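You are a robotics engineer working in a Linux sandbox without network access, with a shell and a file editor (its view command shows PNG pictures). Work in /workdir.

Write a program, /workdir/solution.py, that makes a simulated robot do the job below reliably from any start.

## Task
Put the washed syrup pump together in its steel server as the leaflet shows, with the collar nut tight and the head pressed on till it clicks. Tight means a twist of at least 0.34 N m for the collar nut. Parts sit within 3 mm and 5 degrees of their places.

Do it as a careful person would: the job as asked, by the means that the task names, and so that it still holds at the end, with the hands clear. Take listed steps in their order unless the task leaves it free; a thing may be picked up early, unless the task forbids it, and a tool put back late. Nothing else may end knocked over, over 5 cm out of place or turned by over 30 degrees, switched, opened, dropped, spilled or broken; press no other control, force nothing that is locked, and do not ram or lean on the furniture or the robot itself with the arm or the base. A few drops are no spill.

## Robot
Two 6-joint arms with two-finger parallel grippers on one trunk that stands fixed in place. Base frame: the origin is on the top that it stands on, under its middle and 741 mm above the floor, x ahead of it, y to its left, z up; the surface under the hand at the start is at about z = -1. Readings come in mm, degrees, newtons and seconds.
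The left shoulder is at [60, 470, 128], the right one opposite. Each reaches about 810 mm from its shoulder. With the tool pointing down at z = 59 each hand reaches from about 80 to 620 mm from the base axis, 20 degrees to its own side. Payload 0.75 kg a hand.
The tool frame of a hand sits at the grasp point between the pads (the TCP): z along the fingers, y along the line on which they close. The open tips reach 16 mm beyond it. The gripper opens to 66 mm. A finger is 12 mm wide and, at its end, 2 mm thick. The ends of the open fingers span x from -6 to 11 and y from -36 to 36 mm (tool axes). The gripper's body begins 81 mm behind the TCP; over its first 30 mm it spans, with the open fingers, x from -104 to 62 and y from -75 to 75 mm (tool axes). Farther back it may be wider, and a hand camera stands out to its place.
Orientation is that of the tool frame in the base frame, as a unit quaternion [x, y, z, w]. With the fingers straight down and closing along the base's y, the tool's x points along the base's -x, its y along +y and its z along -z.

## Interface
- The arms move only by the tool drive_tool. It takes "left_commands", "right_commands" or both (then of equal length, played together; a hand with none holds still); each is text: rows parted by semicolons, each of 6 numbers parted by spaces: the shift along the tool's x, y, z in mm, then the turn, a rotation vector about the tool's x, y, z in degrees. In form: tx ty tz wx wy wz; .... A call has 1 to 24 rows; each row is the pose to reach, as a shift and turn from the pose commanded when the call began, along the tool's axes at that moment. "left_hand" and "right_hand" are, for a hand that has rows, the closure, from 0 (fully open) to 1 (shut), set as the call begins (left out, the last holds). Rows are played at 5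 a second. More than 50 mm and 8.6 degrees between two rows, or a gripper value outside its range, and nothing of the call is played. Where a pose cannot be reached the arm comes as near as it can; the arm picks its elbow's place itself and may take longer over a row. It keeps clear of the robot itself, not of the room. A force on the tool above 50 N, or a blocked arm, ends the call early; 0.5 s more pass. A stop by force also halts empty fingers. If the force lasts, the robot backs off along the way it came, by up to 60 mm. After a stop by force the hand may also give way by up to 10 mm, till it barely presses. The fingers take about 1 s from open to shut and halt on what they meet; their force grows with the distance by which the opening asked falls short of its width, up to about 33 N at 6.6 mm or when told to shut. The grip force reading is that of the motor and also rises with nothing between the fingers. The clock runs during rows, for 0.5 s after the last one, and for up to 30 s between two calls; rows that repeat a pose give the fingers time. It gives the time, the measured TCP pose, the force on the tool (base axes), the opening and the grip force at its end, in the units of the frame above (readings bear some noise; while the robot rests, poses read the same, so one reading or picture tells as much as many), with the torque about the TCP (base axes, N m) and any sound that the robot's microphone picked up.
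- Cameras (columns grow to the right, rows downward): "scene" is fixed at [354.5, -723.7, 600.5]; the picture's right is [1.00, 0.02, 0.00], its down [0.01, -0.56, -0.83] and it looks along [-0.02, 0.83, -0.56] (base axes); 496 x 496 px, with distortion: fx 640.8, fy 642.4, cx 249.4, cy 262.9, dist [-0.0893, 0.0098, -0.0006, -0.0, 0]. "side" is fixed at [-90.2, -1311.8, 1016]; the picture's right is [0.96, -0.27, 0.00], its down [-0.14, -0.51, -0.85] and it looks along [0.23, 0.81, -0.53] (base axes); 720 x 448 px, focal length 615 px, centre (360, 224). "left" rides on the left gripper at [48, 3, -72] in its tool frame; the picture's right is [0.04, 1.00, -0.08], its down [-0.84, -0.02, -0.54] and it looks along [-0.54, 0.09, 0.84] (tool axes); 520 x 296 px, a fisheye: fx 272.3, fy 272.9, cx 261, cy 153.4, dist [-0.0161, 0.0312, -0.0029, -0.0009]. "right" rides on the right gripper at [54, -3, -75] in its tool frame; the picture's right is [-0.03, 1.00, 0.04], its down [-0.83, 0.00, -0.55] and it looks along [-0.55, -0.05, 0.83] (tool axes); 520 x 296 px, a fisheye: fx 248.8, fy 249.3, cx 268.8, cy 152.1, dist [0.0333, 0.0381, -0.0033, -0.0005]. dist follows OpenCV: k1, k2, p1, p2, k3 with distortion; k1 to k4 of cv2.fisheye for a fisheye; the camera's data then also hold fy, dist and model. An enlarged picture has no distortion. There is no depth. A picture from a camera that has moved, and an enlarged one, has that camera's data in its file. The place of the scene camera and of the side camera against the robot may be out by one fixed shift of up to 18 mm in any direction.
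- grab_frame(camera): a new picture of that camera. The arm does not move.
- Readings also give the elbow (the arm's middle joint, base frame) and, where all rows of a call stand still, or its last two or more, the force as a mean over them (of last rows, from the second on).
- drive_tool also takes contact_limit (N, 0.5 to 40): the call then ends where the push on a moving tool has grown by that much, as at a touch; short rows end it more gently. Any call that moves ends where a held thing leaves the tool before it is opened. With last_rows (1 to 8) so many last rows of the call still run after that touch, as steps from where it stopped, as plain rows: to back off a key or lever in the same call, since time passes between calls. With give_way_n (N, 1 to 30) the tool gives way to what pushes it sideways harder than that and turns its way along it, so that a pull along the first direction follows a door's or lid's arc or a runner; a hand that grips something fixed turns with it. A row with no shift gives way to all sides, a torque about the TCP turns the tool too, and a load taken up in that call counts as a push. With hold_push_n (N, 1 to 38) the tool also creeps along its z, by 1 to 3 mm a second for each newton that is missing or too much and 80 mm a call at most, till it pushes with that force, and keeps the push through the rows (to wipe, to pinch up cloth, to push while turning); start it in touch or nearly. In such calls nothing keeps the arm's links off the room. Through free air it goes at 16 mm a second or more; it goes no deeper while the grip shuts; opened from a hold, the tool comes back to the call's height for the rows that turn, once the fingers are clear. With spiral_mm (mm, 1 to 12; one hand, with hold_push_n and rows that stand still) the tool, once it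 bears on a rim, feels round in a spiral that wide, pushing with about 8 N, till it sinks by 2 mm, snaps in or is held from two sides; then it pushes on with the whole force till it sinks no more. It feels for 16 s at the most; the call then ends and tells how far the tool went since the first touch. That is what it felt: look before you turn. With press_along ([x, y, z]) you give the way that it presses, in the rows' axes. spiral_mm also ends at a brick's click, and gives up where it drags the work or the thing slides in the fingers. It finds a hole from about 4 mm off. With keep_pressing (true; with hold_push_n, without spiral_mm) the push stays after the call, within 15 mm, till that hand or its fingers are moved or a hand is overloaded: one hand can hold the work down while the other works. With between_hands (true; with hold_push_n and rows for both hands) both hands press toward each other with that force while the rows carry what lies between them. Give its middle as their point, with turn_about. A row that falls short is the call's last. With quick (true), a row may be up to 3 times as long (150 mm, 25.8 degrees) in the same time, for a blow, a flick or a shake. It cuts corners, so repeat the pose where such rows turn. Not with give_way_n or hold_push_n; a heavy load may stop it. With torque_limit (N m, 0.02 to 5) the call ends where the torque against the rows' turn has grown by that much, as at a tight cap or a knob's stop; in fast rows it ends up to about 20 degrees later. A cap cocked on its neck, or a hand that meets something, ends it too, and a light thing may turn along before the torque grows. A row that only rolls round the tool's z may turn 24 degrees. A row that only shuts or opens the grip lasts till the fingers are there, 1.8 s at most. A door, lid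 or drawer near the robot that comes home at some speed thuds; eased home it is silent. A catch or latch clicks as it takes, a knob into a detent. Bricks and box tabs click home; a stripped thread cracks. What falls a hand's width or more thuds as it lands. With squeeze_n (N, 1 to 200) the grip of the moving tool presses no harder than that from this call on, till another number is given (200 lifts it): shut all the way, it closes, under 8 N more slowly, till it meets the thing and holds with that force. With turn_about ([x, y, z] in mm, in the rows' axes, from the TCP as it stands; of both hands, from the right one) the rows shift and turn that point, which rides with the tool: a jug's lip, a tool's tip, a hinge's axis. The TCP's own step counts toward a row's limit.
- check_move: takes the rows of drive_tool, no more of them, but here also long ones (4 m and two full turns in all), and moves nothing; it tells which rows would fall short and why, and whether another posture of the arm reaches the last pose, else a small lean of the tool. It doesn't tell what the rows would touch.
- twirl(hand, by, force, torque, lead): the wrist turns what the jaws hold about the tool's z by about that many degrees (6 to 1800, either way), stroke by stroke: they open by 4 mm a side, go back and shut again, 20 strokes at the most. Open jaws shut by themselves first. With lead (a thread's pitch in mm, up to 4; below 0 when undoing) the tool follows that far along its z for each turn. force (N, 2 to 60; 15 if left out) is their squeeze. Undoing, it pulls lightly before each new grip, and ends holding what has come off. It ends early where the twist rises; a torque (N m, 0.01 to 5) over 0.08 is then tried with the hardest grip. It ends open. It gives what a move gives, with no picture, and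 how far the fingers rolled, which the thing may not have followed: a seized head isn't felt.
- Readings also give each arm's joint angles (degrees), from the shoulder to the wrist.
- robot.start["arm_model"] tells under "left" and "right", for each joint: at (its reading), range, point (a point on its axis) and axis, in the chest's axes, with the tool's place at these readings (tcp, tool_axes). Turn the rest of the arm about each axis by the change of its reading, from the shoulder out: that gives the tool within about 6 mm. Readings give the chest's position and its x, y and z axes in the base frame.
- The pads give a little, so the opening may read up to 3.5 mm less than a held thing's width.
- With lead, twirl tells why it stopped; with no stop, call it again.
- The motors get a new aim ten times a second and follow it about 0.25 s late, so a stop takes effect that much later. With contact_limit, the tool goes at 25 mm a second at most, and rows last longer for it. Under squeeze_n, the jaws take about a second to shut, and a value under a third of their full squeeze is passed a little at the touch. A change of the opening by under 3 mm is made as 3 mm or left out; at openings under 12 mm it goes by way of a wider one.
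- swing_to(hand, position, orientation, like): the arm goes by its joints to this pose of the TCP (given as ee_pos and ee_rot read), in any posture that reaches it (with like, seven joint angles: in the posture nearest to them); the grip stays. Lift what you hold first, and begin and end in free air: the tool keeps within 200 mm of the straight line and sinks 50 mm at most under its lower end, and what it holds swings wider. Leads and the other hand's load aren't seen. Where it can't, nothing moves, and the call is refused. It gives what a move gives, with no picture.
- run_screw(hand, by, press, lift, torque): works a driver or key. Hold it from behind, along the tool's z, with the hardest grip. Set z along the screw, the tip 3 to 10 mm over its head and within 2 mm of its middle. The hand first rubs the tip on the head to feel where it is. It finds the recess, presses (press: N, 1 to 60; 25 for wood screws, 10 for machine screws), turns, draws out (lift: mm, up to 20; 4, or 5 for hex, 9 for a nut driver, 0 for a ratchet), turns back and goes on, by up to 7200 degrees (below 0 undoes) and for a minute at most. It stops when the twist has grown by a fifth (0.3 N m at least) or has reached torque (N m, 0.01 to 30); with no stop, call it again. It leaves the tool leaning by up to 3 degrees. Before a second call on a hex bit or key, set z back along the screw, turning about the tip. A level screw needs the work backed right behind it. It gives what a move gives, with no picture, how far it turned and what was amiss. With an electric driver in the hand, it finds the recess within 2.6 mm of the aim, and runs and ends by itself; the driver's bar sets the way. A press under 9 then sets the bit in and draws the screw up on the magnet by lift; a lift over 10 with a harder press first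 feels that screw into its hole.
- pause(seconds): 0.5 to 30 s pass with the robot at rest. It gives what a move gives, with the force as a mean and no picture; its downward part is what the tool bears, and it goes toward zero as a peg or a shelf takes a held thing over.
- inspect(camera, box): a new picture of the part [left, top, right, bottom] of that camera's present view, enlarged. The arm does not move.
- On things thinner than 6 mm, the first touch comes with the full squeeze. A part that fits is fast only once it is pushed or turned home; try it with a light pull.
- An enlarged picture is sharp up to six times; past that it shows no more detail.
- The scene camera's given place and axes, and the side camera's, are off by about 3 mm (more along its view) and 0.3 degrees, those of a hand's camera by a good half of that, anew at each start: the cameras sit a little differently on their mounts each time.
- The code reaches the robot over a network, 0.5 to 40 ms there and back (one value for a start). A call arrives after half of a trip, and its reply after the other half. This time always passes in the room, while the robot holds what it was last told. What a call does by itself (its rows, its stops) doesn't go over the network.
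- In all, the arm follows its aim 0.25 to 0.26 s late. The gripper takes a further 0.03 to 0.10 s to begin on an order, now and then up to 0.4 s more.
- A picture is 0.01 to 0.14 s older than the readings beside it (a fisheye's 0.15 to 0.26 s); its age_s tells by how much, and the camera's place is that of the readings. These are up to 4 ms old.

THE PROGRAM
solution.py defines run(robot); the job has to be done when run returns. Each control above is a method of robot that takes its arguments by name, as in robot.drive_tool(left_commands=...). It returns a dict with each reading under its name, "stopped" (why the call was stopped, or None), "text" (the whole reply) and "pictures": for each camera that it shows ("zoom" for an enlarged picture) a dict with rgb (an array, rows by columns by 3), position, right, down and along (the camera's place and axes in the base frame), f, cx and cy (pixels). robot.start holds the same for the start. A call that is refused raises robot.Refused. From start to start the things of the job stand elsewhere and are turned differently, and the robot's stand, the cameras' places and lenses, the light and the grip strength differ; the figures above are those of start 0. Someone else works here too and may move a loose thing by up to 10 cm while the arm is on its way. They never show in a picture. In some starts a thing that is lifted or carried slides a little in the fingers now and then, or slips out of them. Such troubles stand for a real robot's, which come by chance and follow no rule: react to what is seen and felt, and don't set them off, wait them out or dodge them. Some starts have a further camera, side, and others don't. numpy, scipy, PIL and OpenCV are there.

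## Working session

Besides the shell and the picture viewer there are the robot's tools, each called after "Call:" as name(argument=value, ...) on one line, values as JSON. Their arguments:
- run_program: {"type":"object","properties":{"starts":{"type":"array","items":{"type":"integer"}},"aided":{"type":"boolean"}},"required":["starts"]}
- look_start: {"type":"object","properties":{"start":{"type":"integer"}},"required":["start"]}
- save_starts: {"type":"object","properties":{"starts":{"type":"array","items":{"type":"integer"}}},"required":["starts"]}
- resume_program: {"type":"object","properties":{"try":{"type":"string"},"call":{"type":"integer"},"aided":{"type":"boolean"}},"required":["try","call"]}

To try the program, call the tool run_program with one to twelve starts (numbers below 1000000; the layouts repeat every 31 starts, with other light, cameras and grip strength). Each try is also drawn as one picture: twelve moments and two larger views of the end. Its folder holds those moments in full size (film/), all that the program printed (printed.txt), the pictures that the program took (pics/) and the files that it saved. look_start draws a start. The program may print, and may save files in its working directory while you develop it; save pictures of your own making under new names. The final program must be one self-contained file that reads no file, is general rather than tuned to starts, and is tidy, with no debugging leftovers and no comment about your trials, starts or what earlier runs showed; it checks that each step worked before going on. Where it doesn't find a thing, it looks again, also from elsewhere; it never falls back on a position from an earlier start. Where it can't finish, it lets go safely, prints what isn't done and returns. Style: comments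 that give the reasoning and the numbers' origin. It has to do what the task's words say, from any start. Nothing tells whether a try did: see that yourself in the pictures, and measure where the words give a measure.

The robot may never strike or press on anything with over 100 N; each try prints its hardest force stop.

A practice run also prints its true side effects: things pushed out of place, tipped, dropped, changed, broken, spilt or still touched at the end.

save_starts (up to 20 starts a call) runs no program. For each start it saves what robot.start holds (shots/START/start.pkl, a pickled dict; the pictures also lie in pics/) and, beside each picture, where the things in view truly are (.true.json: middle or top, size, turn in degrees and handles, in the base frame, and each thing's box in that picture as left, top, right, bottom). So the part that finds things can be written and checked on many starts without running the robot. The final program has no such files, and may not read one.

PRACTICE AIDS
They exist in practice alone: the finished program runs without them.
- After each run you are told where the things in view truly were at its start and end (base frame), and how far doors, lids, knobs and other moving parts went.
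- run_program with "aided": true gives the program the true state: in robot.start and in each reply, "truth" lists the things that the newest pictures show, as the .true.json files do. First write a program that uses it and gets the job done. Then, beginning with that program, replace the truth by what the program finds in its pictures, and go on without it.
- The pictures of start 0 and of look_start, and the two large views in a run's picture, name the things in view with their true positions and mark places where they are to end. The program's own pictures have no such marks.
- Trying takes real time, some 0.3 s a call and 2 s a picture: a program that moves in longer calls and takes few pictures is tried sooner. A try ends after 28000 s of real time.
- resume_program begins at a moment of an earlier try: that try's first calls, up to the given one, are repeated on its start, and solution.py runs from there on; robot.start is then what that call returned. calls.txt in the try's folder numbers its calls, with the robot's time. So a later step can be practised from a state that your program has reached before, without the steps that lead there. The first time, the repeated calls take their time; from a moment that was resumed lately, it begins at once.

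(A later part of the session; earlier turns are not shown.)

Call:
run_program(starts=[1,3,5,7,8,13,16,19], aided=true)

```text
start 1: the program ran to its end; ended at 61 s after 41 calls; force stops 0; side effects: none; picture: runs/024_start1/film.png
truly, at the start (base frame, mm): syrup server middle [380.0, 28.0, 40.0], turned -94.0 degrees; server lid middle [262.0, 212.0, 7.0], turned 71.0 degrees; pump cylinder middle [151.0, 67.0, 41.0], turned 124.0 degrees; valve ball middle [467.0, 64.0, -2.0], turned 101.0 degrees; pump spring middle [485.0, 14.0, 13.0], turned -146.0 degrees; pump plunger middle [356.0, -70.0, 42.0], turned -155.0 degrees; portion ring middle [394.0, -159.0, -1.0], turned -157.0 degrees; valve ball middle [532.0, -164.0, -2.0], turned -71.0 degrees; collar nut middle [434.0, 180.0, 3.0], turned 147.0 degrees; pump head middle [265.0, -170.0, 6.0], turned 53.0 degrees; ball rest middle [261.0, -4.0, -4.0], turned -88.0 degrees; scrap tray middle [239.0, -375.0, 4.0], turned -122.0 degrees; letter tile middle [247.0, 334.0, -1.0], turned -39.0 degrees; letter tile middle [333.0, 357.0, -1.0], turned -85.0 degrees; letter tile middle [231.0, 399.0, -1.0], turned 18.0 degrees; leaflet middle [638.0, 121.0, 136.0], turned -82.0 degrees
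truly, at the end (base frame, mm): syrup server middle [380.0, 28.0, 40.0], turned -94.0 degrees; server lid middle [262.0, 212.0, 7.0], turned 71.0 degrees; pump cylinder middle [151.0, 67.0, 41.0], turned 124.0 degrees; valve ball middle [467.0, 64.0, -2.0], turned 101.0 degrees; pump spring middle [485.0, 14.0, 13.0], turned -146.0 degrees; pump plunger middle [356.0, -70.0, 42.0], turned -155.0 degrees; portion ring middle [394.0, -159.0, -1.0], turned -157.0 degrees; valve ball middle [532.0, -164.0, -2.0], turned -71.0 degrees; collar nut middle [434.0, 180.0, 3.0], turned 147.0 degrees; pump head middle [265.0, -170.0, 6.0], turned 53.0 degrees; letter tile middle [250.0, 502.0, -1.0], turned -104.0 degrees; letter tile middle [330.0, 505.0, -1.0], turned -84.0 degrees; letter tile middle [305.0, 442.0, -1.0], turned -87.0 degrees; letter tile middle [407.0, 532.0, -1.0], turned -59.0 degrees; letter tile middle [373.0, 432.0, -1.0], turned 39.0 degrees; letter tile middle [231.0, 399.0, -1.0], turned 18.0 degrees

start 3: the program ran to its end; ended at 62 s after 41 calls; force stops 0; side effects: none; picture: runs/024_start3/film.png
truly, at the start (base frame, mm): syrup server middle [407.0, -51.0, 44.0], turned -80.0 degrees; server lid middle [373.0, 96.0, 10.0], turned -76.0 degrees; pump cylinder middle [353.0, -237.0, 45.0], turned -154.0 degrees; valve ball middle [539.0, -107.0, 1.0], turned 84.0 degrees; pump spring middle [445.0, 238.0, 16.0], turned 17.0 degrees; pump plunger middle [235.0, -153.0, 46.0], turned 123.0 degrees; portion ring middle [422.0, -210.0, 1.0], turned -88.0 degrees; valve ball middle [290.0, -244.0, 1.0], turned 97.0 degrees; collar nut middle [175.0, -18.0, 6.0], turned 17.0 degrees; pump head middle [115.0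, -205.0, 9.0], turned -51.0 degrees; ball rest middle [290.0, -85.0, -2.0], turned 110.0 degrees; letter tile middle [322.0, 276.0, 2.0], turned -111.0 degrees; letter tile middle [210.0, 273.0, 2.0], turned -109.0 degrees; letter tile middle [424.0, 310.0, 2.0], turned 53.0 degrees; letter tile middle [373.0, 364.0, 2.0], turned -109.0 degrees; scrap tray middle [302.0, -449.0, 6.0], turned -112.0 degrees
truly, at the end (base frame, mm): syrup server middle [407.0, -51.0, 44.0], turned -80.0 degrees; server lid middle [373.0, 96.0, 10.0], turned -76.0 degrees; pump cylinder middle [353.0, -237.0, 45.0], turned -154.0 degrees; valve ball middle [539.0, -107.0, 1.0], turned 84.0 degrees; pump spring middle [445.0, 238.0, 16.0], turned 17.0 degrees; pump plunger middle [235.0, -153.0, 46.0], turned 123.0 degrees; portion ring middle [422.0, -210.0, 1.0], turned -88.0 degrees; valve ball middle [290.0, -244.0, 1.0], turned 97.0 degrees; collar nut middle [175.0, -18.0, 6.0], turned 17.0 degrees; pump head middle [115.0, -205.0, 9.0], turned -51.0 degrees; scrap tray middle [302.0, -449.0, 6.0], turned -112.0 degrees; letter board middle [383.0, 673.0, 3.0], turned -103.0 degrees; letter tile middle [295.0, 424.0, 2.0], turned -77.0 degrees; letter tile middle [410.0, 421.0, 2.0], turned -66.0 degrees; letter tile middle [209.0, 368.0, 2.0], turned -20.0 degrees; letter tile middle [373.0, 364.0, 2.0], turned -109.0 degrees

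start 5: the program ran to its end; ended at 56 s after 40 calls; force stops 0; side effects: none; picture: runs/024_start5/film.png
truly, at the start (base frame, mm): syrup server middle [243.0, -392.0, 40.0], turned 89.0 degrees; server lid middle [140.0, -49.0, 7.0], turned -3.0 degrees; pump cylinder middle [368.0, -25.0, 41.0], turned 155.0 degrees; valve ball middle [497.0, -202.0, -2.0], turned 160.0 degrees; pump spring middle [291.0, 33.0, 13.0], turned -4.0 degrees; pump plunger middle [406.0, -379.0, 42.0], turned -110.0 degrees; portion ring middle [136.0, -210.0, -1.0], turned -179.0 degrees; valve ball middle [446.0, -248.0, -2.0], turned 70.0 degrees; collar nut middle [389.0, -305.0, 3.0], turned 34.0 degrees; pump head middle [386.0, -482.0, 6.0], turned -145.0 degrees; letter board middle [366.0, 471.0, 1.0], turned -156.0 degrees; letter tile middle [438.0, 303.0, -1.0], turned -43.0 degrees; letter tile middle [300.0, 271.0, -1.0], turned -88.0 degrees; letter tile middle [541.0, 254.0, -1.0], turned -140.0 degrees; ball rest middle [271.0, -194.0, -4.0], turned -149.0 degrees; letter tile middle [351.0, 201.0, -1.0], turned -140.0 degrees
truly, at the end (base frame, mm): syrup server middle [243.0, -392.0, 40.0], turned 89.0 degrees; server lid middle [140.0, -49.0, 7.0], turned -3.0 degrees; pump cylinder middle [368.0, -25.0, 41.0], turned 155.0 degrees; valve ball middle [497.0, -202.0, -2.0], turned 160.0 degrees; pump spring middle [291.0, 33.0, 13.0], turned -4.0 degrees; pump plunger middle [406.0, -379.0, 42.0], turned -110.0 degrees; portion ring middle [136.0, -210.0, -1.0], turned -179.0 degrees; valve ball middle [446.0, -248.0, -2.0], turned 70.0 degrees; collar nut middle [389.0, -305.0, 3.0], turned 34.0 degrees; pump head middle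 [386.0, -482.0, 6.0], turned -145.0 degrees; letter board middle [366.0, 471.0, 1.0], turned -156.0 degrees; scrap tray middle [143.0, -629.0, 3.0], turned -85.0 degrees; leaflet middle [505.0, -746.0, 116.0], turned -107.0 degrees; letter tile middle [300.0, 271.0, -1.0], turned -88.0 degrees; letter tile middle [438.0, 303.0, -1.0], turned -43.0 degrees

start 7: the program ran to its end; ended at 62 s after 41 calls; force stops 0; side effects: none; picture: runs/024_start7/film.png
truly, at the start (base frame, mm): syrup server middle [455.0, -27.0, 40.0], turned 98.0 degrees; server lid middle [509.0, 223.0, 6.0], turned 3.0 degrees; pump cylinder middle [242.0, 12.0, 41.0], turned 86.0 degrees; valve ball middle [150.0, -122.0, -3.0], turned -43.0 degrees; pump spring middle [361.0, 166.0, 13.0], turned 149.0 degrees; pump plunger middle [319.0, -352.0, 42.0], turned 157.0 degrees; portion ring middle [469.0, -343.0, -2.0], turned 4.0 degrees; valve ball middle [430.0, -160.0, -3.0], turned -134.0 degrees; collar nut middle [307.0, -79.0, 2.0], turned -79.0 degrees; pump head middle [342.0, -182.0, 6.0], turned 161.0 degrees; letter tile middle [309.0, 217.0, -2.0], turned -87.0 degrees; ball rest middle [221.0, -77.0, -5.0], turned -112.0 degrees; letter tile middle [170.0, 265.0, -2.0], turned -130.0 degrees; letter tile middle [377.0, 336.0, -2.0], turned 4.0 degrees; letter tile middle [265.0, 339.0, -2.0], turned -108.0 degrees; letter tile middle [484.0, 327.0, -2.0], turned -76.0 degrees
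truly, at the end (base frame, mm): syrup server middle [455.0, -27.0, 40.0], turned 98.0 degrees; server lid middle [509.0, 223.0, 6.0], turned 3.0 degrees; pump cylinder middle [242.0, 12.0, 41.0], turned 86.0 degrees; valve ball middle [150.0, -122.0, -3.0], turned -43.0 degrees; pump spring middle [361.0, 166.0, 13.0], turned 149.0 degrees; pump plunger middle [319.0, -352.0, 42.0], turned 157.0 degrees; portion ring middle [469.0, -343.0, -2.0], turned 4.0 degrees; valve ball middle [430.0, -160.0, -3.0], turned -134.0 degrees; collar nut middle [307.0, -79.0, 2.0], turned -79.0 degrees; pump head middle [342.0, -182.0, 6.0], turned 161.0 degrees; letter board middle [344.0, 641.0, 0.0], turned -97.0 degrees; scrap tray middle [263.0, -469.0, 2.0], turned -116.0 degrees; leaflet middle [519.0, -603.0, 133.0], turned -91.0 degrees; letter tile middle [272.0, 411.0, -2.0], turned -120.0 degrees; letter tile middle [352.0, 406.0, -2.0], turned -71.0 degrees; letter tile middle [265.0, 339.0, -2.0], turned -108.0 degrees

start 8: the program ran to its end; ended at 61 s after 41 calls; force stops 0; side effects: none; picture: runs/024_start8/film.png
truly, at the start (base frame, mm): syrup server middle [377.0, -50.0, 42.0], turned -91.0 degrees; server lid middle [237.0, 138.0, 10.0], turned -176.0 degrees; pump cylinder middle [438.0, -226.0, 43.0], turned -163.0 degrees; valve ball middle [189.0, -69.0, 1.0], turned -82.0 degrees; pump spring middle [395.0, 242.0, 16.0], turned 56.0 degrees; pump plunger middle [430.0, 154.0, 44.0], turned -102.0 degrees; portion ring middle [464.0, -28.0, 2.0], turned 40.0 degrees; valve ball middle [92.0, -66.0, 1.0], turned 68.0 degrees; collar nut middle [365.0, -234.0, 6.0], turned -129.0 degrees; pump head middle [107.0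, 6.0, 9.0], turned -99.0 degrees; ball rest middle [258.0, -62.0, -1.0], turned -62.0 degrees; letter tile middle [269.0, 293.0, 2.0], turned -93.0 degrees; scrap tray middle [216.0, -372.0, 7.0], turned -117.0 degrees; letter tile middle [290.0, 355.0, 2.0], turned -80.0 degrees; letter tile middle [412.0, 372.0, 2.0], turned 0.0 degrees; letter tile middle [214.0, 369.0, 2.0], turned 33.0 degrees
truly, at the end (base frame, mm): syrup server middle [377.0, -50.0, 42.0], turned -91.0 degrees; server lid middle [237.0, 138.0, 10.0], turned -176.0 degrees; pump cylinder middle [438.0, -226.0, 43.0], turned -163.0 degrees; valve ball middle [189.0, -69.0, 1.0], turned -82.0 degrees; pump spring middle [395.0, 242.0, 16.0], turned 56.0 degrees; pump plunger middle [430.0, 154.0, 44.0], turned -102.0 degrees; portion ring middle [464.0, -28.0, 2.0], turned 40.0 degrees; valve ball middle [92.0, -66.0, 1.0], turned 68.0 degrees; collar nut middle [365.0, -234.0, 6.0], turned -129.0 degrees; pump head middle [107.0, 6.0, 9.0], turned -99.0 degrees; letter tile middle [210.0, 552.0, 2.0], turned -35.0 degrees; letter tile middle [342.0, 496.0, 2.0], turned -44.0 degrees; leaflet middle [496.0, -517.0, 119.0], turned -55.0 degrees; letter tile middle [316.0, 423.0, 2.0], turned -91.0 degrees; letter tile middle [433.0, 491.0, 2.0], turned -60.0 degrees; letter tile middle [214.0, 369.0, 2.0], turned 33.0 degrees

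start 13: the program ran to its end; ended at 62 s after 41 calls; force stops 0; side effects: none; picture: runs/024_start13/film.png
truly, at the start (base frame, mm): syrup server middle [441.0, -12.0, 41.0], turned 146.0 degrees; server lid middle [385.0, 259.0, 7.0], turned -75.0 degrees; pump cylinder middle [446.0, 159.0, 42.0], turned -161.0 degrees; valve ball middle [323.0, -10.0, -1.0], turned -49.0 degrees; pump spring middle [502.0, 256.0, 14.0], turned 173.0 degrees; pump plunger middle [306.0, -43.0, 43.0], turned -41.0 degrees; portion ring middle [447.0, -202.0, -1.0], turned -106.0 degrees; valve ball middle [190.0, 39.0, -1.0], turned -28.0 degrees; collar nut middle [389.0, -188.0, 4.0], turned 149.0 degrees; pump head middle [304.0, -191.0, 7.0], turned -7.0 degrees; ball rest middle [269.0, 30.0, -3.0], turned -86.0 degrees; scrap tray middle [223.0, -352.0, 4.0], turned -64.0 degrees; letter tile middle [222.0, 365.0, 0.0], turned -105.0 degrees; letter tile middle [318.0, 394.0, 0.0], turned -76.0 degrees; leaflet middle [687.0, 132.0, 130.0], turned -82.0 degrees; letter tile middle [378.0, 451.0, 0.0], turned 8.0 degrees
truly, at the end (base frame, mm): syrup server middle [441.0, -12.0, 41.0], turned 146.0 degrees; server lid middle [385.0, 259.0, 7.0], turned -75.0 degrees; pump cylinder middle [446.0, 159.0, 42.0], turned -161.0 degrees; valve ball middle [323.0, -10.0, -1.0], turned -49.0 degrees; pump spring middle [502.0, 256.0, 14.0], turned 173.0 degrees; pump plunger middle [306.0, -43.0, 43.0], turned -41.0 degrees; portion ring middle [447.0, -202.0, -1.0], turned -106.0 degrees; valve ball middle [190.0, 39.0, -1.0], turned -28.0 degrees; collar nut middle [389.0, -188.0, 4.0], turned 149.0 degrees; pump head middle [304.0,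 -191.0, 7.0], turned -7.0 degrees; letter tile middle [250.0, 539.0, 0.0], turned -118.0 degrees; letter tile middle [367.0, 555.0, 0.0], turned -56.0 degrees; letter tile middle [307.0, 486.0, 0.0], turned -106.0 degrees; letter tile middle [189.0, 498.0, 0.0], turned 24.0 degrees; letter tile middle [378.0, 451.0, 0.0], turned 8.0 degrees; letter tile middle [318.0, 394.0, 0.0], turned -76.0 degrees

start 16: the program ran to its end; ended at 57 s after 41 calls; force stops 0; side effects: none; picture: runs/024_start16/film.png
truly, at the start (base frame, mm): syrup server middle [393.0, 36.0, 45.0], turned 13.0 degrees; server lid middle [320.0, 348.0, 12.0], turned 25.0 degrees; pump cylinder middle [210.0, 317.0, 46.0], turned 134.0 degrees; valve ball middle [348.0, 195.0, 3.0], turned 153.0 degrees; pump spring middle [308.0, 191.0, 18.0], turned 129.0 degrees; pump plunger middle [480.0, 174.0, 47.0], turned 109.0 degrees; portion ring middle [148.0, 94.0, 4.0], turned -136.0 degrees; valve ball middle [538.0, 325.0, 3.0], turned -118.0 degrees; collar nut middle [304.0, -53.0, 8.0], turned 29.0 degrees; pump head middle [468.0, -123.0, 12.0], turned 80.0 degrees; leaflet middle [575.0, -388.0, 120.0], turned -124.0 degrees; ball rest middle [241.0, 109.0, 1.0], turned -87.0 degrees; letter tile middle [221.0, 430.0, 4.0], turned -52.0 degrees; scrap tray middle [271.0, -264.0, 7.0], turned -92.0 degrees; letter tile middle [289.0, 491.0, 4.0], turned -101.0 degrees; letter tile middle [377.0, 494.0, 4.0], turned 50.0 degrees
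truly, at the end (base frame, mm): syrup server middle [393.0, 36.0, 45.0], turned 13.0 degrees; server lid middle [320.0, 348.0, 12.0], turned 25.0 degrees; pump cylinder middle [210.0, 317.0, 46.0], turned 134.0 degrees; valve ball middle [348.0, 195.0, 3.0], turned 153.0 degrees; pump spring middle [308.0, 191.0, 18.0], turned 129.0 degrees; pump plunger middle [480.0, 174.0, 47.0], turned 109.0 degrees; portion ring middle [148.0, 94.0, 4.0], turned -136.0 degrees; collar nut middle [304.0, -53.0, 8.0], turned 29.0 degrees; pump head middle [468.0, -123.0, 12.0], turned 80.0 degrees; letter tile middle [281.0, 564.0, 4.0], turned -70.0 degrees; letter tile middle [324.0, 626.0, 4.0], turned -91.0 degrees; letter tile middle [289.0, 491.0, 4.0], turned -101.0 degrees; letter tile middle [219.0, 625.0, 4.0], turned -89.0 degrees; letter tile middle [184.0, 520.0, 4.0], turned 51.0 degrees; letter tile middle [377.0, 494.0, 4.0], turned 50.0 degrees; letter tile middle [221.0, 430.0, 4.0], turned -52.0 degrees

start 19: the program ran to its end; ended at 62 s after 41 calls; force stops 0; side effects: none; picture: runs/024_start19/film.png
truly, at the start (base frame, mm): syrup server middle [418.0, -45.0, 40.0], turned -74.0 degrees; server lid middle [172.0, 16.0, 7.0], turned -167.0 degrees; pump cylinder middle [550.0, -193.0, 41.0], turned -9.0 degrees; valve ball middle [411.0, -255.0, -1.0], turned 90.0 degrees; pump spring middle [548.0, 155.0, 13.0], turned -12.0 degrees; pump plunger middle [344.0, -243.0, 42.0], turned 56.0 degrees; portion ring middle [557.0, -130.0, -1.0], turned 48.0 degrees; valve ball middle [578.0, -26.0, -1.0], turned -94.0 degrees; collar nut middle [313.0, -169.0, 3.0], turned -180.0 degrees; pump head middle [389.0, -345.0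, 7.0], turned -104.0 degrees; ball rest middle [295.0, -51.0, -4.0], turned -101.0 degrees; letter tile middle [382.0, 293.0, -1.0], turned -124.0 degrees; letter tile middle [197.0, 308.0, -1.0], turned -121.0 degrees; letter tile middle [473.0, 325.0, -1.0], turned -33.0 degrees; letter tile middle [314.0, 359.0, -1.0], turned -76.0 degrees; letter tile middle [252.0, 361.0, -1.0], turned 5.0 degrees
truly, at the end (base frame, mm): syrup server middle [418.0, -45.0, 40.0], turned -74.0 degrees; server lid middle [172.0, 16.0, 7.0], turned -167.0 degrees; pump cylinder middle [550.0, -193.0, 41.0], turned -9.0 degrees; valve ball middle [411.0, -255.0, -1.0], turned 90.0 degrees; pump spring middle [548.0, 155.0, 13.0], turned -12.0 degrees; pump plunger middle [344.0, -243.0, 42.0], turned 56.0 degrees; portion ring middle [557.0, -130.0, -1.0], turned 48.0 degrees; valve ball middle [578.0, -26.0, -1.0], turned -94.0 degrees; collar nut middle [313.0, -169.0, 3.0], turned -180.0 degrees; pump head middle [389.0, -345.0, 7.0], turned -104.0 degrees; letter board middle [357.0, 660.0, 1.0], turned -87.0 degrees; scrap tray middle [245.0, -458.0, 3.0], turned -71.0 degrees; letter tile middle [239.0, 453.0, -1.0], turned -139.0 degrees; letter tile middle [364.0, 448.0, -1.0], turned -74.0 degrees; letter tile middle [455.0, 466.0, -1.0], turned -66.0 degrees; letter tile middle [252.0, 361.0, -1.0], turned 5.0 degrees
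```

```bash
cd /workdir && ls && wc -l src/*.py *.py
```

```text
__pycache__
build.py
core.py
devtail.py
dv.py
e1.py
e10.py
e2.py
e3.py
e4.py
e5.py
e6.py
e7.py
e8.py
e9.py
geo.pkl
geo0.py
lib0.py
m.png
m0.png
m10.png
m2.png
m3.png
mont.py
pics
plot.py
poses.pkl
rp.py
runs
shots
solution.py
src
start0
t1.py
t10.py
t11.py
t12.py
t13.py
t14.py
t15.py
t16.py
t17.py
t18.py
t19.py
t2.py
t3.py
t4.py
t5.py
t6.py
t7.py
t8.py
t9.py
tune.py
   251 src/p1_base.py
   220 src/p2_shapes.py
   262 src/p3_filter.py
   127 src/p4_arms.py
   309 src/p5_plan.py
   281 src/p7_job.py
     6 build.py
  1450 core.py
   103 devtail.py
    39 dv.py
    15 e1.py
    12 e10.py
    18 e2.py
    15 e3.py
     6 e4.py
    24 e5.py
    13 e6.py
    17 e7.py
    16 e8.py
     4 e9.py
    67 geo0.py
    69 lib0.py
    14 mont.py
    12 plot.py
    11 rp.py
  1568 solution.py
    15 t1.py
    25 t10.py
    23 t11.py
     8 t12.py
     9 t13.py
    27 t14.py
     8 t15.py
    32 t16.py
     9 t17.py
    16 t18.py
    12 t19.py
    36 t2.py
    63 t3.py
    39 t4.py
    22 t5.py
    26 t6.py
    29 t7.py
    22 t8.py
    57 t9.py
    85 tune.py
  5492 total
```

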